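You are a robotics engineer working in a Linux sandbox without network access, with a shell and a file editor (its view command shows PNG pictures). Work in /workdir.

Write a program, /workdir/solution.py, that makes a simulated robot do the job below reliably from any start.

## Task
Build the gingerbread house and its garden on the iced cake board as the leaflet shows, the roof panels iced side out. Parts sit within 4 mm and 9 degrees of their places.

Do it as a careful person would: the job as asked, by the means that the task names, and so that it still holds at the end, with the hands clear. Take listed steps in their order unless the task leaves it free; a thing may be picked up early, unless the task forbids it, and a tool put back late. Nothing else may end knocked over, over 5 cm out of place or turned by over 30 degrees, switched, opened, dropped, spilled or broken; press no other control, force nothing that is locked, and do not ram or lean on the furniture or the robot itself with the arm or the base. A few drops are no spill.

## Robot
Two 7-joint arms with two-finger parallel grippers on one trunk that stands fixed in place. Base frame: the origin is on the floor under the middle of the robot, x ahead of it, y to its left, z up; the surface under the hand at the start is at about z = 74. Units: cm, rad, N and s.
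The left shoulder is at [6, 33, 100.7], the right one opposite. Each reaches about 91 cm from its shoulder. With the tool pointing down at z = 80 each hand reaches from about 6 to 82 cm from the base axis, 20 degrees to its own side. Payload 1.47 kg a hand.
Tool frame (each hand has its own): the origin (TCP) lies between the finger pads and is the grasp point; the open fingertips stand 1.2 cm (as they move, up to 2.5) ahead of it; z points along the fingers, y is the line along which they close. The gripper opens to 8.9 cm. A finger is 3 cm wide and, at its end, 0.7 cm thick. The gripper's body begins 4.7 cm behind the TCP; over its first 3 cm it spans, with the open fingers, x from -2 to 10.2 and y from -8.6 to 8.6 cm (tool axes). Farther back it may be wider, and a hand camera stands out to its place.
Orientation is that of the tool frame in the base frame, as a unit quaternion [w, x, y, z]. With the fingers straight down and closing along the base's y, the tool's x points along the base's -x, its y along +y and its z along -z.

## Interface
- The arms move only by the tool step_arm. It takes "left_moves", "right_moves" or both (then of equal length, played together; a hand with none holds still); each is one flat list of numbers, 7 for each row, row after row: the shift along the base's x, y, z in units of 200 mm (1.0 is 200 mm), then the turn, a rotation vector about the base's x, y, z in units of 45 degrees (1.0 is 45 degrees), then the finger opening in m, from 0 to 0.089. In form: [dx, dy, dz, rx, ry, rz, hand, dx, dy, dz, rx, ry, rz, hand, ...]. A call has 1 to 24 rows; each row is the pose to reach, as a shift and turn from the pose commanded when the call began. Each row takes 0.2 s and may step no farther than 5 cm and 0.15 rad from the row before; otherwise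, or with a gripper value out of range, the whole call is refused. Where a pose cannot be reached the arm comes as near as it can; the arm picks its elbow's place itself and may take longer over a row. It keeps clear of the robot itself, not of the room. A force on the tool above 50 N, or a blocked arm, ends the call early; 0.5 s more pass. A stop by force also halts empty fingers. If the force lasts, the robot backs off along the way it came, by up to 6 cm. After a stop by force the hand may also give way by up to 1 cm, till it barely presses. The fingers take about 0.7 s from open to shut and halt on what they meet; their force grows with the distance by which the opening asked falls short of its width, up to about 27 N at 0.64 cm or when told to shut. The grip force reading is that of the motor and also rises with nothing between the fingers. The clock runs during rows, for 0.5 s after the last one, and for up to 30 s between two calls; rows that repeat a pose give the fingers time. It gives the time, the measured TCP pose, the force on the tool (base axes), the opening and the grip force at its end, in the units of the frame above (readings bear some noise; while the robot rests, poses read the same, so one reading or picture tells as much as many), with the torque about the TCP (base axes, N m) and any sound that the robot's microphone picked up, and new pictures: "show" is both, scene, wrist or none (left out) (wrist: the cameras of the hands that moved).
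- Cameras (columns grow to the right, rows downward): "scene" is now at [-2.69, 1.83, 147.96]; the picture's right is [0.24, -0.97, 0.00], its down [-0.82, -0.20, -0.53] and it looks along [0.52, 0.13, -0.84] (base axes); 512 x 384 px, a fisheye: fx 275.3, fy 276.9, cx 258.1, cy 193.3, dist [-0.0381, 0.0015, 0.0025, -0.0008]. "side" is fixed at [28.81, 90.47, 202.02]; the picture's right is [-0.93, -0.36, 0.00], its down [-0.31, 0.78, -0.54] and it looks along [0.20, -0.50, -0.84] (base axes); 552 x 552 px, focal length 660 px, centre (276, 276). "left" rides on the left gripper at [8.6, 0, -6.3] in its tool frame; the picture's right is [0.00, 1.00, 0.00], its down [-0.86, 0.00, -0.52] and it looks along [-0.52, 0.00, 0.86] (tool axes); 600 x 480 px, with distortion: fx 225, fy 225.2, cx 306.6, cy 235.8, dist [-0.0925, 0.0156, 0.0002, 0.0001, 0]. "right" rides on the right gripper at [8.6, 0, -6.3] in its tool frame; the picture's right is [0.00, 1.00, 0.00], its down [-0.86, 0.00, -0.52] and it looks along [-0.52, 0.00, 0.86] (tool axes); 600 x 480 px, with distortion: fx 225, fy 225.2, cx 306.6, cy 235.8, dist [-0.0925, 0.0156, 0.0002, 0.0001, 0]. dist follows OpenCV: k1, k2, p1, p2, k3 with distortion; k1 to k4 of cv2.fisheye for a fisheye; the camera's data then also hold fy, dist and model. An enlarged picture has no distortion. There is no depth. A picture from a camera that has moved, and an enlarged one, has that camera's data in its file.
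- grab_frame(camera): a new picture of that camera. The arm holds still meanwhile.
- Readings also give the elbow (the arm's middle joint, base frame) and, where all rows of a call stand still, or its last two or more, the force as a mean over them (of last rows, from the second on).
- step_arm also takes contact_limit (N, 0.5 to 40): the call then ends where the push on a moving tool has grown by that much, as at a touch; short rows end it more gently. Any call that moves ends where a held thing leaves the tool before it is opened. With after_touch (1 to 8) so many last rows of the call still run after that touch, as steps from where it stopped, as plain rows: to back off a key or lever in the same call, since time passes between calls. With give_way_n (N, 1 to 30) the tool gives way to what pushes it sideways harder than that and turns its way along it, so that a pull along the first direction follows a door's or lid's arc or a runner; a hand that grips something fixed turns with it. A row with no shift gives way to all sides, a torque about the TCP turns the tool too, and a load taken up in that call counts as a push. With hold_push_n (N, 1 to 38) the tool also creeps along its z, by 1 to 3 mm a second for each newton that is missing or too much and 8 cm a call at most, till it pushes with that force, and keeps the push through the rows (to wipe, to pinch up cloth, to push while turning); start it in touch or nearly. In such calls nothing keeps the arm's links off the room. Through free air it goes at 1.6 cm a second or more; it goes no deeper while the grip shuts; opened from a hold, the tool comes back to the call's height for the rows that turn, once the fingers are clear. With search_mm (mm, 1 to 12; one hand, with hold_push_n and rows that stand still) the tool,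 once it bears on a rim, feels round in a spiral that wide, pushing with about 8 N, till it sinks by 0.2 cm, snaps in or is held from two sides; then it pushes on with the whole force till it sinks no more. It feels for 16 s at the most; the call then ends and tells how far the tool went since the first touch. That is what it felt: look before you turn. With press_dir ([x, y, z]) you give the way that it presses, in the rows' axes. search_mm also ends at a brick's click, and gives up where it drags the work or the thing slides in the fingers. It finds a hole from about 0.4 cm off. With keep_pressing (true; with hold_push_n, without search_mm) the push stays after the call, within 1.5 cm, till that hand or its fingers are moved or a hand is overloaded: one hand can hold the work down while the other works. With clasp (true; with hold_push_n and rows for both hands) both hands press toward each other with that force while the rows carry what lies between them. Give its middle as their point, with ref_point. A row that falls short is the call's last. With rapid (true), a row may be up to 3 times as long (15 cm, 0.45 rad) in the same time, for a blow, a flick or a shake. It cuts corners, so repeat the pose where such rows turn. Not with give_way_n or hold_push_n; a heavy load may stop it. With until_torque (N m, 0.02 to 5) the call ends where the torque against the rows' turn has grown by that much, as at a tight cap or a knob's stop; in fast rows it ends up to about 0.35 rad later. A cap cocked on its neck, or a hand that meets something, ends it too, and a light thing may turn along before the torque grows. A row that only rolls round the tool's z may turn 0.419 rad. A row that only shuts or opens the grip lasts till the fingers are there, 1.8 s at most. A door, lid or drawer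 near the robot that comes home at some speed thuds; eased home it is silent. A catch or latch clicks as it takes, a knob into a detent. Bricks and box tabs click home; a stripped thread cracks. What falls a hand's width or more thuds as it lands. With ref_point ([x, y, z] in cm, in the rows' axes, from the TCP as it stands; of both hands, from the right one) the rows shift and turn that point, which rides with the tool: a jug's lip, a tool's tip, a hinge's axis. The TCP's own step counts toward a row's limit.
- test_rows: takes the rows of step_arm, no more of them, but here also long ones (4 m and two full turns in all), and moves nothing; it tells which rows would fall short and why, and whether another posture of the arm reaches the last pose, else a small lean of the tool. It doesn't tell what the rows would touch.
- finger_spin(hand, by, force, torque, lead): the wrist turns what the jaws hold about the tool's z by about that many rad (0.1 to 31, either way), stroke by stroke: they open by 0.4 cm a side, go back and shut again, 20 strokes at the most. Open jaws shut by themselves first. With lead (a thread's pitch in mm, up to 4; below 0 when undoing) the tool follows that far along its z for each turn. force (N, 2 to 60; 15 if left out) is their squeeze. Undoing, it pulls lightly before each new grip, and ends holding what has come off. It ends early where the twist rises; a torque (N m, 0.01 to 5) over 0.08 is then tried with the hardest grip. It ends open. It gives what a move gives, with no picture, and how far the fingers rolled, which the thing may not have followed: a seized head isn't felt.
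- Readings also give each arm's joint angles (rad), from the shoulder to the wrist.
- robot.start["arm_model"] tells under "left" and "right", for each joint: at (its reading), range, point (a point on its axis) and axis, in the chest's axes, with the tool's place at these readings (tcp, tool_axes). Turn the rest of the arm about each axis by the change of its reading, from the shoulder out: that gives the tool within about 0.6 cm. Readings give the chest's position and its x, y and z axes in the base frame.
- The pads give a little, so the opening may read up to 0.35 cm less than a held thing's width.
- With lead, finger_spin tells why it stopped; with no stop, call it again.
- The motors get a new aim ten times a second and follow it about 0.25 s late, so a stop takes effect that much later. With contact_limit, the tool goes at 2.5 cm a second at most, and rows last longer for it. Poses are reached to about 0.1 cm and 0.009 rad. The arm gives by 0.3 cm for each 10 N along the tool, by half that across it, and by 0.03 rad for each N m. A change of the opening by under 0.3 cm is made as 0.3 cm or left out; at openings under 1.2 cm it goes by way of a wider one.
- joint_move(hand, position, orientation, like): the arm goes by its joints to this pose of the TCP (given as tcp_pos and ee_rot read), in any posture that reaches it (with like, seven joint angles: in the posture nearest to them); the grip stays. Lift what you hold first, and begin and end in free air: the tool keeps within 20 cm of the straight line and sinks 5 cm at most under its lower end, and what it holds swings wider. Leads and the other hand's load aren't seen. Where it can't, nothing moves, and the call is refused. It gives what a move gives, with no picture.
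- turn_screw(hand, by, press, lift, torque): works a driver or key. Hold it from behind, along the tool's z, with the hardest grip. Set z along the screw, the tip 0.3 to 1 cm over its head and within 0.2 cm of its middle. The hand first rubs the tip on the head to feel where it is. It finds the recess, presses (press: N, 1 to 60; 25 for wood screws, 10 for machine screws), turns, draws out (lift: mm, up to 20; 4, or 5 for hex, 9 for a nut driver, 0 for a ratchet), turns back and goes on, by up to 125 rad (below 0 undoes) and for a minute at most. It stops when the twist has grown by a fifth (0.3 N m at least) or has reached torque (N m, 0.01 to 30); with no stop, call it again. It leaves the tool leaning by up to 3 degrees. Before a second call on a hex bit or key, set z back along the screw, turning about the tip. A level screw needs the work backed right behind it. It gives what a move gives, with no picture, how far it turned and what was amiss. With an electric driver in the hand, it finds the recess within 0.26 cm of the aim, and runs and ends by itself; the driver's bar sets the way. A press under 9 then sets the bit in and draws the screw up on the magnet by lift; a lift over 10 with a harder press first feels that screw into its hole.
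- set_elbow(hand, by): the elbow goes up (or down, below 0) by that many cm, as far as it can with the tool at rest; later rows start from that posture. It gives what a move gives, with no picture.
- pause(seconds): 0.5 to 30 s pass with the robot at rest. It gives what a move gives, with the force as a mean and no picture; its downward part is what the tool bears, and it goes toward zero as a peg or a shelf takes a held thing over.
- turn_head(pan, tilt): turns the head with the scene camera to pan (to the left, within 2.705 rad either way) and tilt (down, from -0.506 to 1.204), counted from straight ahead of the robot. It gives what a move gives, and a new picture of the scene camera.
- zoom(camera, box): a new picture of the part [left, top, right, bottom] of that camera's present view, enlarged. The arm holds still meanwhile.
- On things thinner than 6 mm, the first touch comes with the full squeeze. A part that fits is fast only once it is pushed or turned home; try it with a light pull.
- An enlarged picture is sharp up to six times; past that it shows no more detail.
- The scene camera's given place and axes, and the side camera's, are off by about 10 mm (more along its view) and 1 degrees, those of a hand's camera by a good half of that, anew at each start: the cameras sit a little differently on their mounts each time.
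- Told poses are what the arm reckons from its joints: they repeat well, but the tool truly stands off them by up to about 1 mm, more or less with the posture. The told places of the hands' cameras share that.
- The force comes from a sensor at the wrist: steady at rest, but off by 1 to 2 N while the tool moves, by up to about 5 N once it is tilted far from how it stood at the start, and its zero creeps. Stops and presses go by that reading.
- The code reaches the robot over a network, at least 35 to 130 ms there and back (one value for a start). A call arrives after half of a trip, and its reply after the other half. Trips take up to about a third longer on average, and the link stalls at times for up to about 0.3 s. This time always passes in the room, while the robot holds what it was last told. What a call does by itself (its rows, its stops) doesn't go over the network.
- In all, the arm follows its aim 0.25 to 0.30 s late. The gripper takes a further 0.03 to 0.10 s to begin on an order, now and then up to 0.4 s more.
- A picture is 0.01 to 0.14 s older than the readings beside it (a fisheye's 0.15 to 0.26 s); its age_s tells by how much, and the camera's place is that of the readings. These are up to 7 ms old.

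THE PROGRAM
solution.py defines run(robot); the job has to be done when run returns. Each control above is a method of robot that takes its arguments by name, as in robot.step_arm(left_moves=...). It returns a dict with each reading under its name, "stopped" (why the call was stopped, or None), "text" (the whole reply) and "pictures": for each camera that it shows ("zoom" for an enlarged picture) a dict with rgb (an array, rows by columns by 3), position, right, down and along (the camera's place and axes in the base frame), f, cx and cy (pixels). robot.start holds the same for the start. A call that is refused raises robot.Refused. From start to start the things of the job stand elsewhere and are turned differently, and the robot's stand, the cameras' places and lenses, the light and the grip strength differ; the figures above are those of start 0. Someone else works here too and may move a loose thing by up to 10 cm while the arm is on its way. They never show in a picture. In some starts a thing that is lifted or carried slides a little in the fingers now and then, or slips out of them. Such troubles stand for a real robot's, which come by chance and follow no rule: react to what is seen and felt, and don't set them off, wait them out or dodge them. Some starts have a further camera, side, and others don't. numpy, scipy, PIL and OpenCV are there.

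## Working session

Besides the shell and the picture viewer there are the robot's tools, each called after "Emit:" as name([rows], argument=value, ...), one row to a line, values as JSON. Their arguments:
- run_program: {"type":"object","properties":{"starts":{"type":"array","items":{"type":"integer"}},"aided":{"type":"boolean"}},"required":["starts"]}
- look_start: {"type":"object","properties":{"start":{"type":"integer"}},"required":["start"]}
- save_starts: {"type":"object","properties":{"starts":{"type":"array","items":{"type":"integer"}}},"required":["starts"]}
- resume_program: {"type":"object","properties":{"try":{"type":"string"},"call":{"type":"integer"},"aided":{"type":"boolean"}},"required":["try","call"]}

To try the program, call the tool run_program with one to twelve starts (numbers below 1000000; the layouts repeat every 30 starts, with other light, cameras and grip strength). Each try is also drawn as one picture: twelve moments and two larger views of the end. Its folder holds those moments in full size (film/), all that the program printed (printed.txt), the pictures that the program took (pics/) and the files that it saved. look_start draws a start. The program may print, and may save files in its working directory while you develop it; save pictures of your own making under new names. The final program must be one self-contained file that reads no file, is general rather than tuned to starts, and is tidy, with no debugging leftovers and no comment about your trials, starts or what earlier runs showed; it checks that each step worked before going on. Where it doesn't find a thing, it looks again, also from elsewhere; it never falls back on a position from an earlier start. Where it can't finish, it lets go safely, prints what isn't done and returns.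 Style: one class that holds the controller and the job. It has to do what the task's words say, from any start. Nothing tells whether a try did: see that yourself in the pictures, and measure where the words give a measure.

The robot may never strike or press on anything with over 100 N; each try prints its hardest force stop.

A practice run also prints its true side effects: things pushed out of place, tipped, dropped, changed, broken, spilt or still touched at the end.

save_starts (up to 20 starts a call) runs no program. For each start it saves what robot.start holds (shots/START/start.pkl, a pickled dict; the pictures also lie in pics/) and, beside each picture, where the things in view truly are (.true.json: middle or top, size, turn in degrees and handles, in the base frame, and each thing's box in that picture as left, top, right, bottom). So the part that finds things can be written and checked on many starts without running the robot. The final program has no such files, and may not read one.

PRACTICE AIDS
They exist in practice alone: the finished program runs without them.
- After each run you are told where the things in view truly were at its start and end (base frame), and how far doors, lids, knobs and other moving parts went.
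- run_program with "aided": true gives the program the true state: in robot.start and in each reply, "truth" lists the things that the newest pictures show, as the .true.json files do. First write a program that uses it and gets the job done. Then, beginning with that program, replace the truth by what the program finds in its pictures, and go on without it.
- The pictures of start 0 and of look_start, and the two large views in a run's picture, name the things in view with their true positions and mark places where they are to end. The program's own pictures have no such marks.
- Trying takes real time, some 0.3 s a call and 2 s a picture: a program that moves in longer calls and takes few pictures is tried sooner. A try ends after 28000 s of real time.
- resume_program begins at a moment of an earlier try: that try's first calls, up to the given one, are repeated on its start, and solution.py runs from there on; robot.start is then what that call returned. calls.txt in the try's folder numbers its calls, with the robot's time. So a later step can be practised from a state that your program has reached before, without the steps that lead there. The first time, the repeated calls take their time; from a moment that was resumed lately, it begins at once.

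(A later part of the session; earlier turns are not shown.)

```bash
cd /workdir; cat src/c_vision.py src/d_head.py
```

```text
# ---------------------------------------------------------------- pictures

def chroma(logs):
    return logs - logs.mean(-1, keepdims=True)


def project(view, points):
    return points[..., :2] / np.maximum(points[..., 2:], 0.1) * view.f + view.centre


def sample(image, pixels, how=cv2.INTER_LINEAR):
    """The image's values at pixels of any shape."""
    flat = np.clip(pixels.reshape(-1, 2), -9, 9999).astype(np.float32)
    padded = np.vstack([flat, np.zeros((1024 - len(flat) % 1024, 2), np.float32)]).reshape(-1, 1024, 2)
    values = cv2.remap(image, padded, None, how, borderMode=cv2.BORDER_REPLICATE)
    return values.reshape(-1, *image.shape[2:])[:len(flat)].reshape(pixels.shape[:-1] + image.shape[2:])


def inside(view, pixels, border=0):
    return np.all((pixels >= border) & (pixels <= np.array(view.size) - 1 - border), axis=-1)


def render(view, bodies):
    """Inverse depth and the index of the nearest body, for (shape, pose in the camera) pairs."""
    near, owner = np.zeros(view.size[::-1]), np.full(view.size[::-1], -1, np.int16)
    for index, (shape, pose) in enumerate(bodies):
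        verts = apply(pose, shape.verts)
        pixels = project(view, verts)
        x0, y0 = np.clip(pixels.min(0), 0, view.size).astype(int)
        x1, y1 = np.clip(pixels.max(0) + 2, 0, view.size).astype(int)
        if verts[:, 2].max() < 1 or x1 <= x0 or y1 <= y0:
            continue
        normals = shape.normals @ pose[:3, :3].T
        middles = apply(pose, shape.middles)
        offsets = np.sum(normals * middles, axis=1)
        corners = np.rint((pixels - (x0, y0)) * 8).astype(np.int32)
        faces = np.full((y1 - y0, x1 - x0), -1, np.int32)
        order = np.argsort(-norm(middles, axis=1))
        for i in order[offsets[order] < -1e-6]:
            cv2.fillPoly(faces, [corners[shape.faces[i]]], int(i), shift=3)
        rows, columns = np.nonzero(faces >= 0)
        face, rows, columns = faces[rows, columns], rows + y0, columns + x0
        a, b, c = (normals / np.minimum(offsets, -1e-6)[:, None]).T
        depth = (a[face] * (columns - view.centre[0]) + b[face] * (rows - view.centre[1])) / view.f + c[face]
        depth = np.minimum(depth, 1 / max(verts[:, 2].min(), 0.1))
        wins = depth > near[rows, columns]
        near[rows[wins], columns[wins]] = depth[wins]
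        owner[rows[wins], columns[wins]] = index
    return near, owner


def outline_points(view, shape, pose, spacing=4.0):
    """Points of the shape on its outline as the camera sees it, and the outward way in the picture."""
    verts = apply(pose, shape.verts)
    facing = np.sum((shape.normals @ pose[:3, :3].T) * apply(pose, shape.middles), axis=1) < 0
    edges = shape.edges[facing[shape.edges[:, 2]] & ~facing[shape.edges[:, 3]], :2]
    edges = edges[verts[edges, 2].min(1) > 1]
    run = project(view, verts[edges[:, 1]]) - project(view, verts[edges[:, 0]])
    length = norm(run, axis=1)
    count = np.minimum(np.ceil(length / spacing - 0.25), 150).astype(int)
    k = np.repeat(np.arange(len(edges)), count)
    share = ((np.arange(len(k)) - np.repeat(np.cumsum(count) - count, count) + 0.5) / count[k])[:, None]
    points = shape.verts[edges[k, 0]] * (1 - share) + shape.verts[edges[k, 1]] * share
    return points, run[k, ::-1] / length[k, None] * (-1, 1)


def find_edges(view, pixels, outward, contrast, reach):
    """How far outward the given change of colour lies from each pixel, and how much of it is there."""
    steps = np.arange(-reach - 3.0, reach + 4)
    line = pixels[:, None] + steps[:, None] * outward[:, None]
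    across = (outward[:, ::-1] * (1, -1))[:, None]
    logs = sum(sample(view.logs, line + side * across) for side in (-1.2, 0, 1.2)) / 3
    profile = np.einsum("nsc,nc->ns", logs, contrast / np.sum(contrast ** 2, axis=1, keepdims=True))
    drop = (profile[:, :-4] + profile[:, 1:-3] - profile[:, 3:-1] - profile[:, 4:]) / 2
    offsets = steps[2:-2]
    merit = np.minimum(drop, 0.6 + 0.2 * drop) * (1 - 0.5 * (offsets / (reach + 1)) ** 2)
    peak = (drop[:, 1:-1] >= drop[:, :-2]) & (drop[:, 1:-1] >= drop[:, 2:])
    best = np.argmax(merit[:, 1:-1] * peak, axis=1) + 1
    rows = np.arange(len(pixels))
    before, at, after = (drop[rows, best + d] for d in (-1, 0, 1))
    fine = np.clip(0.5 * (before - after) / np.minimum(before - 2 * at + after, -1e-6), -0.5, 0.5)
    return offsets[best] + fine, at * peak[rows, best - 1]


def solve(residual, x, slack, scale, steps=4):
    """Least squares that discounts outliers. Each unknown is expected within its slack of 0."""
    for _ in range(steps):
        errors = residual(x)
        slopes = np.column_stack([(residual(x + 1e-4 * e) - errors) / 1e-4 for e in np.eye(len(x))])
        weighted = slopes.T / (1 + (errors / scale) ** 2) / (2 * scale) ** 2
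        x = x - np.linalg.solve(weighted @ slopes + np.diag(slack ** -2.0), weighted @ errors + x / slack ** 2)
    return x


def likeness(logs, names):
    """For each pixel, how much it looks like each of the named colours."""
    shares = []
    for name in names:
        wanted = COLOURS[name]
        spread = 0.06 + 0.25 * norm(chroma(wanted))
        misfit = (np.sum(chroma(logs - wanted) ** 2, axis=-1) / spread ** 2
                  + ((logs - wanted).mean(-1) / 0.45) ** 2)
        shares.append(np.exp(-misfit))
    return np.stack(shares, -1) / (sum(shares) + 0.02)[..., None]


# The plan of the table: a picture from far above, in which x runs along the rows.
CELL = 0.25
PLAN = Record(size=(480, 760), f=1e5 / CELL, centre=np.array([0.0, 380.0]))
FROM_ABOVE = frame(z=1e5 + TABLE, roll=180)


def on_plan(points):
    return points[..., :2] * (1, -1) / CELL + PLAN.centre


def plan_points(every=1):
    rows, columns = np.mgrid[:PLAN.size[1]:every, :PLAN.size[0]:every]
    return np.stack([columns * CELL, (PLAN.centre[1] - rows) * CELL, np.full(rows.shape, TABLE)], -1)


def disc(radius):
    """An element for growing and shrinking areas by a radius in pixels."""
    return cv2.getStructuringElement(cv2.MORPH_ELLIPSE, (2 * int(round(radius)) + 1,) * 2)


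# ---------------------------------------------------------------- the job

class Trouble(Exception):
    """A step did not go as it should."""


class OutOfReach(Trouble):
    """A part or its place cannot be reached where the board and the racks now stand."""


class Builder:
    """Moves the two arms, keeps track of every thing by the hand cameras, and does the job."""

    def __init__(self, robot):
        self.robot = robot
        self.state = robot.start
        self.hands = [Record(name=name, side=side, shoulder=np.array([6.0, 33.0 * side, 100.7]), gap=8.9,
                             mount=np.zeros(6), tint=None, lens=robot.start["pictures"][name],
                             rest=hand_pose(*rest, 106, 180))
                      for name, side, rest in (("left", 1, (30, 60)), ("right", -1, (36, -46)))]
        self.left, self.right = self.hands
        self.board = Record(name="board", bodies=board_bodies(), on=None, local=None)
        racks = {name: Record(name=name, bodies=rack_bodies(name), on=None, local=None, hand=hand)
                 for name, hand in (("house rack", self.left), ("garden rack", self.right))}
        self.plates = [self.board, *racks.values()]
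        self.parts = [Record(name=kind, **vars(KINDS[kind]), on=racks.get(rack), local=home,
                             rack=racks.get(rack), home=home, place=place, near=None,
                             loose=rack is None, stuck=False, done=False)
                      for kind, rack, home, place in LEAFLET]
        self.chance = np.random.default_rng(0)
        self.table = None       # on the plan: where the table is
        self.barred = None      # on the plan: where something tall may be
        self.drawn = []         # the plates that were drawn nearer, in that order, each with where it stood
        self.busy = None        # the hand that is out of its rest

    # ------------------------------------------------------------ where things are

    def tool(self, hand):
        w, x, y, z = self.state[f"{hand.name}_ee_rot"]
        pose = frame(*self.state[f"{hand.name}_tcp_pos"])
        pose[:3, :3] = Rotation.from_quat([x, y, z, w]).as_matrix()
        return pose

    def opening(self, hand):
        return self.state[f"{hand.name}_opening"]

    def grip_force(self, hand):
        return self.state[f"{hand.name}_grasp_force"]

    def load(self, hand):
        return next((part for part in self.parts if part.on is hand), None)

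    def held(self, thing):
        return thing.on is self.left or thing.on is self.right

    def pose(self, thing, view=None):
        """A thing's pose: it rests on the table, on another thing or in a hand."""
        if thing.on is None:
            return thing.local
        if self.held(thing):
            own = view is not None and view.hand is thing.on
            return (view.camera @ inv(CAMERA) if own else self.tool(thing.on)) @ thing.local
        return self.pose(thing.on) @ thing.local

    def attach(self, thing, carrier, pose=None):
        """From now on the thing goes with this carrier."""
        pose = self.pose(thing) if pose is None else pose
        thing.on, thing.local = carrier, np.eye(4)
        thing.local = inv(self.pose(thing)) @ pose

    def lose(self, part):
        """From now on it is only known near which point a part should be."""
        if part.local is not None:
            part.near = self.middle(part)
            part.near[2] = self.floor_at(part.near) + 0.8
        part.on, part.local, part.loose = None, None, True

    def middle(self, thing):
        corners = self.extent(thing)
        return (corners.min(0) + corners.max(0)) / 2

    def known(self):
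        return [thing for thing in self.plates + self.parts if thing.local is not None
                and (thing.on is None or self.held(thing) or thing.on.local is not None)]

    def extent(self, thing):
        """The corners of a thing, in the base frame."""
        return apply(self.pose(thing), np.vstack([shape.verts for shape, _ in thing.bodies]))

    def relief(self, *without):
        """Heights over the plan: as they are, widened a little, and widened for free travel."""
        near, _ = render(PLAN, [(shape, FROM_ABOVE @ self.pose(thing)) for thing in self.known()
                                if not self.held(thing) and not any(thing is other for other in without)
                                for shape, _ in thing.bodies])
        heights = np.float32(np.maximum(FROM_ABOVE[2, 3] - 1 / np.maximum(near, 1e-9), TABLE))
        if self.barred is not None:
            heights[self.barred] = TABLE + 34
        wide = cv2.dilate(heights, disc(1.75 / CELL))
        for part in self.parts:
            if part.local is None and part.near is not None and not part.soft:
                around = norm((plan_points() - part.near)[..., :2], axis=-1) < part.size / 2 + 3
                wide[around] = np.maximum(wide[around], part.near[2] + 0.7 * part.size)
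        return Record(exact=heights, tight=cv2.dilate(heights, disc(1)), wide=wide)

    @staticmethod
    def headroom(heights, points):
        return np.min(points[:, 2] - sample(heights, on_plan(points), cv2.INTER_NEAREST))

    def carrier_at(self, point):
        """The plate under a point, if any."""
        for plate in self.plates:
            half = plate.bodies[0][0].verts.max(0)
            if np.all(np.abs(apply(inv(plate.local), point)[:2]) < half[:2]):
                return plate
        return None

    def floor_at(self, point):
        plate = self.carrier_at(point)
        return TABLE + (0 if plate is None else plate.bodies[0][0].verts[:, 2].max())
```

```bash
cd /workdir; cat src/e_move.py src/f_see.py
```

```text
    # ------------------------------------------------------------ what the arms can do

    @staticmethod
    def wrist(hand, pose):
        """The arm at one or many tool poses, with its elbow up.

        Of the tool, pitch counts from straight up, bend from the forearm, and skew out of the arm's plane.
        """
        x, y, axis, tcp = np.moveaxis(pose[..., :3, :], -1, 0)
        flange = tcp - 24.7 * axis
        outward = unit((flange - hand.shoulder) * (1, 1, 0))
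        offset = unit(np.cross(np.cross(outward, (0, 0, 1)), axis))
        centre = flange - 7.6 * offset
        span = centre - hand.shoulder
        stretch, apart = norm(span, axis=-1), dot(span, outward)
        forearm = np.arctan2(apart, span[..., 2]) + np.arccos(np.clip((stretch ** 2 + 347) / (70.2 * stretch), -1, 1))
        pitch = np.degrees(np.arctan2(dot(axis, outward), axis[..., 2])) % 360
        return Record(flange=flange, centre=centre, outward=outward, stretch=stretch, apart=apart, pitch=pitch,
                      bend=pitch - np.degrees(forearm) - 12.75,
                      skew=abs(np.degrees(np.arcsin(np.cross(outward, axis)[..., 2]))),
                      twist=np.degrees(np.arctan2(-dot(offset, y), dot(offset, x))))

    def strain(self, hand, pose):
        """How awkward a tool pose is for an arm; infinite where it is out of reach."""
        wrist = self.wrist(hand, pose)
        room = np.min([norm(wrist.flange[..., :2] - hand.shoulder[:2] * (1, across), axis=-1) for across in (0, -1)], axis=0)
        excess = [(wrist.stretch - 59) / 2.5, (27 - wrist.apart) / 5, (abs(wrist.twist) - 115) / 20,
                  (wrist.pitch - 205) / 20, (15 + wrist.skew / 2 - wrist.bend) / 15, (29 - room) / 4]
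        reached = ((wrist.stretch < 64) & (wrist.apart > 17) & (abs(wrist.twist) < 162) & (wrist.pitch < 235)
                   & (wrist.bend > -25) & (wrist.skew < 10 + 1.6 * np.maximum(wrist.bend, 0)) & (room > 22))
        return np.where(reached, np.sum(np.maximum(excess, 0) ** 2, axis=0), np.inf)

    def arm_points(self, hand, pose):
        """Points under the wrist and the forearm."""
        wrist = self.wrist(hand, pose)
        back = 9 * unit(hand.shoulder + (0, 0, 14) - wrist.centre)
        centres = [wrist.flange + 5 * pose[:3, 2], wrist.flange, (wrist.flange + wrist.centre) / 2,
                   wrist.centre, wrist.centre + back, wrist.centre + 2 * back]
        spread = grid((-4, -2, 0, 2, 4), (-4, -2, 0, 2, 4))
        shell = np.column_stack([spread, -np.sqrt(36 - np.sum(spread ** 2, axis=1))])
        return (np.array(centres)[:, None] + shell).reshape(-1, 3)

    def crowding(self, hand, pose, gap, relief, fingers=True):
        """How close the hand comes to other things; infinite where it would touch them."""
        tips, body = (apply(pose, points) for points in hand_skin(gap))
        if (self.headroom(relief.tight, body) < 0.3 or self.headroom(relief.wide, self.arm_points(hand, pose)) < 0.5
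                or fingers and self.headroom(relief.tight, tips) < 0.05):
            return np.inf
        return (2 * np.clip(1.5 - self.headroom(relief.wide, body), 0, 1.5)
                + fingers * np.clip(-self.headroom(relief.wide, tips), 0, 1))

    # ------------------------------------------------------------ moving

    def play(self, hand, start, poses, **options):
        """Sends tool poses as rows, counted from start. Tells whether something stopped them."""
        for first in range(0, len(poses), 24):
            rows = [[*(pose[:3, 3] - start[:3, 3]) / 20, *six_of(pose @ inv(start))[3:] / 45, hand.gap / 100]
                    for pose in poses[first:first + 24]]
            self.state = self.robot.step_arm(**{f"{hand.name}_moves": np.ravel(rows).tolist()}, **options)
            self.check_load(hand)
            if self.state["stopped"]:
                return True
            start = poses[first:first + 24][-1]
        return False

    def check_load(self, hand):
        """Makes sure that a held part is still between the fingers."""
        part = self.load(hand)
        if part is None:
            return
        slack = self.grip_force(hand) < 1 and self.opening(hand) < hand.gap + 0.07
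        if "left the tool" in (self.state["stopped"] or "") or (slack if part.soft else self.opening(hand) < 0.3):
            self.lose(part)
            self.grip(hand, 3.0)
            raise Trouble(f"the {part.name} has slipped out of the fingers")

    def between(self, hand, start, goal, shares):
        """Poses from start to goal, turned the way round that the last joint allows."""
        swing = unit(np.cross(start[:3, 2], goal[:3, 2])) * angle_between(start[:3, 2], goal[:3, 2])
        wanted = self.wrist(hand, goal).twist - self.wrist(hand, start).twist
        spin = heading((inv(nudge(np.r_[0, 0, 0, swing]) @ start) @ goal)[:3, 0])
        if abs(spin) > 20:
            spin = wanted + wrap(spin - wanted)
        shift = goal[:3, 3] - start[:3, 3]
        poses = []
        for share in shares(norm(shift), np.hypot(norm(swing), spin)):
            pose = nudge(np.r_[0, 0, 0, share * swing]) @ start @ frame(yaw=share * spin)
            pose[:3, 3] = start[:3, 3] + share * shift
            poses.append(pose)
        return poses

    def glide(self, hand, *goals, stride=4.0, rest=0, **options):
        """Moves straight from goal to goal, easing in and out. Tells whether something stopped it."""
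        def eased(distance, turn):
            count = int(np.ceil(1.5 * max(distance / stride, turn / 7.2))) + (distance > 0.5)
            share = np.arange(1, count + 1) / max(count, 1)
            return share * share * (3 - 2 * share)

        start = self.tool(hand)
        poses = []
        for origin, goal in zip((start, *goals), goals):
            poses += self.between(hand, origin, goal, eased)
        return self.play(hand, start, poses + [goals[-1]] * rest, **options)

    def feel(self, hand, goal, limit, step):
        """Goes slowly to a pose, in pieces that each aim anew, till it meets a force. Tells whether it did."""
        def even(distance, turn):
            count = max(1, int(np.ceil(max(distance / step, turn / 2))))
            return np.arange(1, count + 1) / count

        line = self.between(hand, self.tool(hand), goal, even)
        for first in range(0, len(line), 16):
            start = self.tool(hand)
            poses = self.between(hand, start, line[first:first + 16][-1], even)
            if self.play(hand, start, poses + poses[-1:], contact_limit=limit):
                return True
        return False

    def servo(self, hand, goal, within=0.05):
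        """Brings the tool to a pose close by, as exactly as it reads."""
        for _ in range(3):
            self.glide(hand, goal, rest=2)
            miss = six_of(inv(goal) @ self.tool(hand))
            if norm(miss[:2]) < within and norm(miss[3:]) < 8 * within:
                break

    def lift(self, hand, height, **options):
        return self.glide(hand, self.within_reach(hand, raised(self.tool(hand), height)), **options)

    def grip(self, hand, gap):
        hand.gap = gap
        self.play(hand, np.eye(4), [np.eye(4)] * 2)
        return self.opening(hand)

    def within_reach(self, hand, pose):
        """The pose, drawn in towards the shoulder as far as the arm needs."""
        while (wrist := self.wrist(hand, pose)).stretch > 63.5:
            pose = shifted(pose, -0.5 * wrist.outward)
        return pose

    def fold(self, hand, pose):
        """Goes by the joints to a pose high over the table, with the elbow up and the wrist unwound."""
        wrist = self.wrist(hand, pose)
        like = np.radians([-hand.side * heading(wrist.outward), -10, 0, 125, 0, wrist.bend, -hand.side * wrist.twist])
        x, y, z, w = Rotation.from_matrix(pose[:3, :3]).as_quat()
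        self.state = self.robot.joint_move(hand=hand.name, position=pose[:3, 3].tolist(), orientation=[w, x, y, z],
                                           like=like.tolist())

    def travel(self, hand, goal, rest=0):
        """Takes the hand, with its load, over everything to a pose in free air."""
        if self.busy is not hand:
            self.withdraw()
            self.busy = hand
        relief = self.relief()
        part = self.load(hand)
        load = [apply(part.local, skin(shape)) for shape, _ in part.bodies] if part else []
        points = np.vstack(hand_skin(hand.gap))

        def clear(pose):
            sagged = [apply(raised(pose, -2.5), body) for body in load]
            return self.headroom(relief.wide, np.vstack([apply(pose, points), self.arm_points(hand, pose), *sagged])) > 1.5

        def even(distance, turn):
            return np.linspace(0, 1, int(max(distance / 2, turn / 10)) + 2)

        def lifted(pose, height):
            return self.within_reach(hand, raised(pose, max(0, height - pose[2, 3])))

        for _ in range(2):
            if abs(self.state[f"{hand.name}_joint angles"][2]) > 0.5:
                self.state = self.robot.set_elbow(hand=hand.name, by=15)
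            start = self.tool(hand)
            for height in np.arange(min(start[2, 3], goal[2, 3]), 118, 2.0):
                up, over = lifted(start, height), lifted(goal, height)
                way = self.between(hand, up, over, even)
                wrists = self.wrist(hand, np.array(way))
                if np.all(wrists.skew < 12 + 2 * np.maximum(wrists.bend, 0)) and all(map(clear, way)):
                    break
            if self.glide(hand, up, over, goal, stride=3.0 if load else 4.5, rest=rest):
                raise Trouble(f"the {hand.name} hand was stopped on its way")
            miss = six_of(inv(goal) @ self.tool(hand))
            if norm(miss[:3]) < 0.6 and norm(miss[3:]) < 3:
                return
            self.glide(hand, lifted(self.tool(hand), 106))
            self.fold(hand, hand.rest)
        raise Trouble(f"the {hand.name} hand did not get where it should")

    def withdraw(self):
        """Takes the working hand back to its rest, out of the other one's way."""
        if self.busy is not None:
            self.travel(self.busy, self.busy.rest)
            self.busy = None
    # ------------------------------------------------------------ seeing

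    def new_view(self, hand, picture):
        told = frame(*picture["position"])
        axes = np.array([picture["right"], picture["down"], picture["along"]]).T
        told[:3, :3] = Rotation.from_matrix(axes).as_matrix()
        logs = np.log(cv2.GaussianBlur(picture["rgb"].astype(np.float32), (0, 0), 0.7) + 12)
        gripper = mesh(*sum(hand_solids(self.opening(hand)), []))
        return Record(hand=hand, told=told, camera=told, gripper=gripper, logs=logs,
                      size=logs.shape[1::-1], f=picture["f"], centre=np.array([picture["cx"], picture["cy"]]))

    def snap(self, hand, points=None):
        """A picture from a hand's camera: all that it sees, or enlarged round the given points."""
        lens = hand.lens
        size = np.array(lens["rgb"].shape[1::-1], float)
        low, high = np.zeros(2), size
        if points is not None:
            seen = apply(inv(self.tool(hand) @ CAMERA @ nudge(hand.mount)), points)
            rays = np.clip(seen[:, :2] / np.maximum(seen[:, 2:], 1.0), -1.5, 1.5)
            r2 = np.sum(rays ** 2, axis=1, keepdims=True)
            pixels = rays * (1 + lens["dist"][0] * r2 + lens["dist"][1] * r2 ** 2) * lens["f"] + (lens["cx"], lens["cy"])
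            low, high = np.clip([pixels.min(0) - 8, pixels.max(0) + 8], 0, size)
            span = size * np.clip(np.max((high - low) / size), 0.2, 1)
            low = np.clip((low + high - span) / 2, 0, size - span)
            high = low + span
        box = [int(edge) for edge in (*low, *high)]
        return self.new_view(hand, self.robot.zoom(camera=hand.name, box=box)["pictures"]["zoom"])

    def vantages(self, hand, point, distance, slants=(10, 25, 40, 55), bearings=None):
        """The free tool poses that give a view of a point, the best first.

        The camera stands slanted from the upright towards one of the bearings, or towards the shoulder.
        """
        relief, here = self.relief(), self.tool(hand)
        bearings = [heading(hand.shoulder - point)] if bearings is None else bearings
        choices = list(itertools.product(bearings, slants, (0, 6, 12), range(0, 360, 30)))
        poses = np.array([frame(*point, bearing, slant) @ hand_pose(0, 0, distance + more, spin, -18)
                          for bearing, slant, more, spin in choices]) @ frame(*-CAMERA[:3, 3])
        costs = (self.strain(hand, poses) + np.array(choices) @ (0, 1 / 30, 1 / 3, 0)
                 + Rotation.from_matrix(here[:3, :3].T @ poses[:, :3, :3]).magnitude() / 3)
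        for index in np.argsort(costs)[:np.sum(costs < 10)]:
            sight = np.linspace(point, apply(poses[index], CAMERA[:3, 3]), 30)[5:]
            if (self.crowding(hand, raised(poses[index], -2), hand.gap, relief) == 0
                    and self.headroom(relief.exact, sight) > 0):
                yield poses[index]

    def all_round(self, hand, point, distance, slants, count, spin=0):
        """Some vantages that differ as much as the arm likes: in the camera's side, and with spin in its turn too."""
        poses = list(self.vantages(hand, point, distance, slants, heading(hand.shoulder - point) + np.arange(0, 360, 45)))
        if not poses:
            return []
        poses = np.array(poses)
        ways = (poses @ CAMERA)[:, :3, 3] - point
        marks = np.hstack([2 * unit(ways), spin * poses[:, :3, 0]])
        costs = self.strain(hand, poses) / 2 + norm(ways, axis=1) / 30 + np.arange(len(poses)) / len(poses) / 5
        chosen = [0]
        while len(chosen) < count:
            chosen.append(np.argmax(norm(marks[:, None] - marks[chosen], axis=-1).min(1) - costs))
        return sorted(poses[np.unique(chosen)], key=lambda pose: self.wrist(hand, pose).twist)

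    def circle(self, hand, point, radius, distance, slants, count):
        """Pictures of what lies round a point from several sides. Near the board they are tied to it."""
        views, boards = [], []
        for pose in self.all_round(hand, point, distance, slants, count):
            views.append(self.look_from(hand, pose, point, radius))
            if self.carrier_at(point) is self.board and self.track(self.board, wide := self.snap(hand)):
                views[-1].camera = wide.camera
            boards.append(self.board.local)
        for view, board in zip(views, boards):
            view.camera = self.board.local @ inv(board) @ view.camera
        return views

    def look_from(self, hand, pose, point, radius):
        """A picture of what lies round a point, with the hand at a pose."""
        if pose is None:
            raise Trouble(f"the {hand.name} hand gets no view of a place")
        self.travel(hand, pose, rest=2)
        return self.snap(hand, point + radius * grid((-1, 1), (-1, 1), (0,)))

    def look_at(self, hand, point, radius, distance, **angles):
        return self.look_from(hand, next(self.vantages(hand, point, distance, **angles), None), point, radius)

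    @staticmethod
    def eye(view):
        """Takes the base frame to the camera's."""
        return inv(view.camera @ nudge(view.hand.mount))

    def draw(self, view):
        """The scene as it should look: a list of its bodies, inverse depths, and the body at each pixel."""
        eye = self.eye(view)
        bodies = [Record(thing=thing, shape=shape, colour=colour, pose=eye @ self.pose(thing, view))
                  for thing in self.known() for shape, colour in thing.bodies]
        bodies.append(Record(thing=None, shape=view.gripper, colour=None, pose=eye @ view.camera @ inv(CAMERA)))
        near, owner = render(view, [(body.shape, body.pose) for body in bodies])
        owner[cv2.dilate(np.uint8(owner == len(bodies) - 1), np.ones((7, 7))) > 0] = len(bodies) - 1
        return bodies, near, owner

    def edge_marks(self, view, thing, reach):
        """Where the outlines of a thing should show, and where the picture has them."""
        bodies, near, owner = self.draw(view)
        colours = chroma(np.array([COLOURS.get(body.colour, np.full(3, np.nan)) for body in bodies]
                                  + [COLOURS["table"]]))
        to_thing = inv(self.eye(view) @ self.pose(thing, view))
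        marks = [np.zeros((0, 9))]
        for index, body in enumerate(bodies[:-1]):
            rides = body.thing.on is thing and thing is not self.board
            if not (body.thing is thing or rides) or body.colour == "icing":
                continue
            points, outward = outline_points(view, body.shape, body.pose)
            points = apply(body.pose, points)
            pixels = project(view, points)
            within, beyond, farther = (sample(owner, pixels + d * outward, cv2.INTER_NEAREST) for d in (-1.5, 2, 3.5))
            contrast = colours[index] - colours[beyond]
            depth = 1 / np.maximum(sample(near, pixels - 1.5 * outward, cv2.INTER_NEAREST), 1e-6)
            shows = (inside(view, pixels, 5) & (within == index) & (beyond == farther)
                     & (depth > points[:, 2] - 1.5) & (norm(contrast, axis=1) > 0.1))
            if shows.any():
                points, outward, pixels = points[shows], outward[shows], pixels[shows]
                scale = view.f / np.median(points[:, 2])
                offset, strength = find_edges(view, pixels, outward, contrast[shows], int(max(2, reach * scale)))
                marks.append(np.column_stack([apply(to_thing, points), outward, pixels + offset[:, None] * outward,
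                                              strength, np.full(len(points), scale)]))
        marks = np.vstack(marks)
        return Record(view=view, points=marks[:, :3], outward=marks[:, 3:5], found=marks[:, 5:7],
                      clear=marks[:, 7] > 0.3, scale=marks[:, 8])

    def fit(self, thing, views, slack, reach):
        """Moves a thing till its outlines lie on the pictures' edges; gives the share that does.

        slack is how far it may move along and about its own axes, reach how far off an edge is looked for.
        """
        carrier, start = self.pose(thing) @ inv(thing.local), thing.local
        slack = np.r_[0.5, slack] + 1e-4
        x = np.zeros(len(slack))

        def misses(x, marks):
            pixels = project(marks.view, apply(self.eye(marks.view) @ carrier @ start @ nudge(x[1:]), marks.points))
            return dot(pixels - marks.found, marks.outward) + x[0]

        while True:
            sets = [self.edge_marks(view, thing, reach) for view in views]
            scales = np.concatenate([marks.scale for marks in sets])
            if len(scales) < 12:
                return 0.0
            x = solve(lambda x: np.concatenate([misses(x, marks)[marks.clear] for marks in sets]),
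                      x, slack, max(0.6, 0.2 * reach * np.median(scales)))
            thing.local = start @ nudge(x[1:])
            if reach < 0.13:
                break
            reach *= 0.6
        errors = np.concatenate([np.where(marks.clear, np.abs(misses(x, marks)), np.inf) for marks in sets])
        return np.mean(errors < np.maximum(1.0, 0.05 * scales))

    def fit_plate(self, plate, view, reach):
        """Fits a plate that lies on the table. What it seems off in height and tilt is put down to the view."""
        view.camera = view.told
        support = self.fit(plate, [view], (2, 2, 0.5 * reach, 0.5 * reach, 0.5 * reach, 5), reach)
        fitted, plate.local = plate.local, level(plate.local, TABLE)
        view.camera = plate.local @ inv(fitted) @ view.told
        return support

    # ------------------------------------------------------------ searching

    def overview(self, hand, x, y):
        """A wide picture from high above a point of the table, never twice from quite the same place."""
        x, y = (x, y) + self.chance.uniform(-2, 2, 2)
        outward = np.array([x, y]) - hand.shoulder[:2]
        lean = np.interp(norm(outward), (45, 65), (-5, -25))
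        self.travel(hand, self.within_reach(hand, hand_pose(x, y, 103, 180 + heading(outward), lean)), rest=1)
        view = self.snap(hand)
        self.take_tint(view)
        return view

    def take_tint(self, view):
        """The table's colour in this camera: that of the bluer half of what lies in the work area."""
        pixels = project(view, apply(self.eye(view), grid(np.arange(30, 85), np.arange(-38, 60), (TABLE,))))
        logs = sample(view.logs, pixels[inside(view, pixels) & (pixels[:, 1] < view.centre[1] + 0.2 * view.f)])
        blueness = logs[:, 2] - logs[:, 0]
        view.hand.tint = np.median(logs[blueness > np.percentile(blueness, 80) - 0.06], axis=0)
        view.tint = view.hand.tint

    def spread_out(self, view, image, points):
        """An image laid on points of the room; nan where the camera does not see them."""
        seen = apply(self.eye(view), points)
        pixels = project(view, seen)
        if not hasattr(view, "fingers"):
            _, owner = render(view, [(view.gripper, self.eye(view) @ view.camera @ inv(CAMERA))])
            view.fingers = cv2.dilate(np.uint8(owner == 0), disc(12))
        shows = inside(view, pixels) & (seen[..., 2] > 5) & (sample(view.fingers, pixels, cv2.INTER_NEAREST) == 0)
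        return np.where(shows, sample(image, pixels), np.nan)

    def landmarks(self, plate):
        """Groups of points by which a plate is known, each with its colour."""
        half = plate.bodies[0][0].verts.max(0)
        flat = grid(*(np.arange(-h - 1.25, h + 1.5, 0.5) for h in half[:2]))
        out = np.max(np.abs(flat) - half[:2], axis=1)
        groups = [("table", np.insert(flat[out > 0.5], 2, 0, axis=1)),
                  (plate.bodies[0][1], np.insert(flat[(out < -0.5) & (out > -2)], 2, half[2], axis=1))]
        if plate is self.board:
            rails = skin(plate.bodies[1][0])
            apart = np.array([norm(rails[:, :2] - point, axis=1).min() for point in flat])
            groups += [("table", rails), ("icing", np.insert(flat[(out < -2) & (apart > 1)], 2, half[2], axis=1))]
        for colour in ("brown", "green"):
            points = [apply(part.local, skin(shape)) for part in self.parts if part.on is plate
                      for shape, its in part.bodies if its == colour]
            if points:
                points = np.vstack(points)
                groups.append((colour, points[points[:, 2] > half[2] + 1.2]))
        pick = np.random.default_rng(0)
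        return [(colour, points[pick.permutation(len(points))[:110]]) for colour, points in groups]

    def search_plate(self, plate, views):
        """Finds a plate anywhere in wide pictures. Gives the share of its outlines that fit."""
        names = ["table", "icing", "rack", "brown", "green"]
        looks = [likeness(view.logs - view.tint, names) for view in views]
        floor = plan_points(2)

        @functools.cache
        def layer(colour, height):
            stack = np.array([self.spread_out(view, look[..., names.index(colour)].copy(), floor + (0, 0, height))
                              for view, look in zip(views, looks)])
            mean = (np.nansum(stack, axis=0) + 0.03) / (np.sum(np.isfinite(stack), axis=0) + 0.1)
            return np.pad(np.float32(mean), 50)

        groups, peaks = self.landmarks(plate), []
        rows, columns = floor.shape[:2]
        for yaw in range(0, 360, 4):
            score = np.zeros((rows // 2, columns // 2), np.float32)
            for colour, points in groups:
                total = np.zeros_like(score)
                for x, y, z in apply(frame(yaw=yaw), points):
                    row, column = 50 - round(2 * y), 50 + round(2 * x)
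                    total += layer(colour, 1.5 * round(z / 1.5))[row:row + rows:2, column:column + columns:2]
                score += total / len(points)
            row, column = np.unravel_index(np.argmax(score), score.shape)
            peaks.append((score[row, column], frame(*floor[2 * row, 2 * column], yaw)))
        best = max(peaks, key=lambda peak: peak[0])[1]
        turned = max((peak for peak in peaks if peak[1][:3, 0] @ best[:3, 0] < 0), key=lambda peak: peak[0])[1]
        results = []
        for guess in (best, turned):
            plate.local = guess
            view = max(views, key=lambda view: len(self.edge_marks(view, plate, 0.1).points))
            results.append((self.fit_plate(plate, view, 2.0), plate.local))
        support, plate.local = max(results, key=lambda result: result[0])
        return support

    def map_table(self, views):
        """Marks on the plan where the table is, and where the leaflet or a wall may stand."""
        floor = plan_points()
        blueness = np.fmax.reduce([self.spread_out(view, (view.logs - view.tint) @ np.float32([-1, 0, 1]), floor)
                                   for view in views])
        bare = cv2.morphologyEx(np.uint8(blueness > -0.18), cv2.MORPH_OPEN, disc(4))
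        _, labels, stats, _ = cv2.connectedComponentsWithStats(bare)
        sure = np.uint8((labels == 1 + np.argmax(stats[1:, cv2.CC_STAT_AREA])) & (blueness > -0.1))
        hull = cv2.convexHull(cv2.findNonZero(cv2.morphologyEx(sure, cv2.MORPH_OPEN, disc(2.5 / CELL))))
        self.table, self.barred = cv2.fillConvexPoly(np.zeros_like(sure), hull, 1) > 0, None
        covered = cv2.dilate(np.uint8(self.relief().exact > TABLE + 0.2), disc(3 / CELL))
        unknown = cv2.morphologyEx(np.uint8((bare == 0) & (covered == 0)), cv2.MORPH_OPEN, disc(3 / CELL))
        low, high = floor[self.table].min(0) - 13, floor[self.table].max(0) + 13
        beyond = np.any((floor < low) | (floor > high), axis=-1) & (floor[..., 0] > 25)
        self.barred = (unknown > 0) & (floor[..., 0] > 82) & self.table | beyond

    @staticmethod
    def coloured(view, colour):
        """The pixels that have a colour."""
        tones = chroma(view.logs - view.hand.tint)
        strength = tones @ np.float32(unit(chroma(COLOURS[colour])))
        return (strength > 0.45 * norm(chroma(COLOURS[colour]))) & (strength > 0.975 * norm(tones, axis=-1))

    def coverage(self, part, views):
        """The share of the pixels where a part should show that have its colour."""
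        found = wanted = 20
        for view in views:
            bodies, _, owner = self.draw(view)
            mine = owner == next(index for index, body in enumerate(bodies) if body.thing is part)
            found, wanted = found + np.sum(self.coloured(view, part.bodies[0][1]) & mine), wanted + np.sum(mine)
        return found / wanted

    def stains(self, view, part):
        """The pixels of a part's colour, those of them that nothing known explains, and the known inverse depths."""
        colour = part.bodies[0][1]
        bodies, near, owner = self.draw(view)
        similar = [None] + [name for name, logs in COLOURS.items() if name not in ("icing", "rack")
                            and unit(chroma(logs)) @ unit(chroma(COLOURS[colour])) > (0.9 if part.soft else 0.92)]
        alike = [index for index, body in enumerate(bodies) if body.thing is not part and body.colour in similar]
        eye = inv(self.eye(view))
        brush = disc(min(0.45 * view.f / (eye[2, 3] - TABLE), 12))
        every = np.uint8(self.coloured(view, colour))
        if not part.soft:
            every = cv2.morphologyEx(every, cv2.MORPH_CLOSE, brush)
        return every, every & (cv2.dilate(np.uint8(np.isin(owner, alike)), brush) == 0), near

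    def blobs(self, view, part):
        """Where unexplained patches of a part's colour and size lie on the table, the likeliest first."""
        eye = inv(self.eye(view))
        _, _, stats, middles = cv2.connectedComponentsWithStats(self.stains(view, part)[1])
        found = []
        for pixels, middle in zip(stats[1:, cv2.CC_STAT_AREA], middles[1:]):
            ray = np.r_[(middle - view.centre) / view.f, 1]
            way, floor = eye[:3, :3] @ ray, TABLE
            for _ in range(2):
                depth = (floor + 0.8 - eye[2, 3]) / min(way[2], -1e-3)
                point = eye[:3, 3] + depth * way
                floor = self.floor_at(point)
            area = pixels * (depth / view.f) ** 2 / norm(ray)
            if (pixels > 10 and 1.0 < area < 2 * part.area
                    and sample(np.uint8(self.table & ~self.barred), on_plan(point[None]), cv2.INTER_NEAREST)[0]):
                found.append((abs(area - part.area), point))
        return [point for _, point in sorted(found, key=lambda entry: entry[0])]
```

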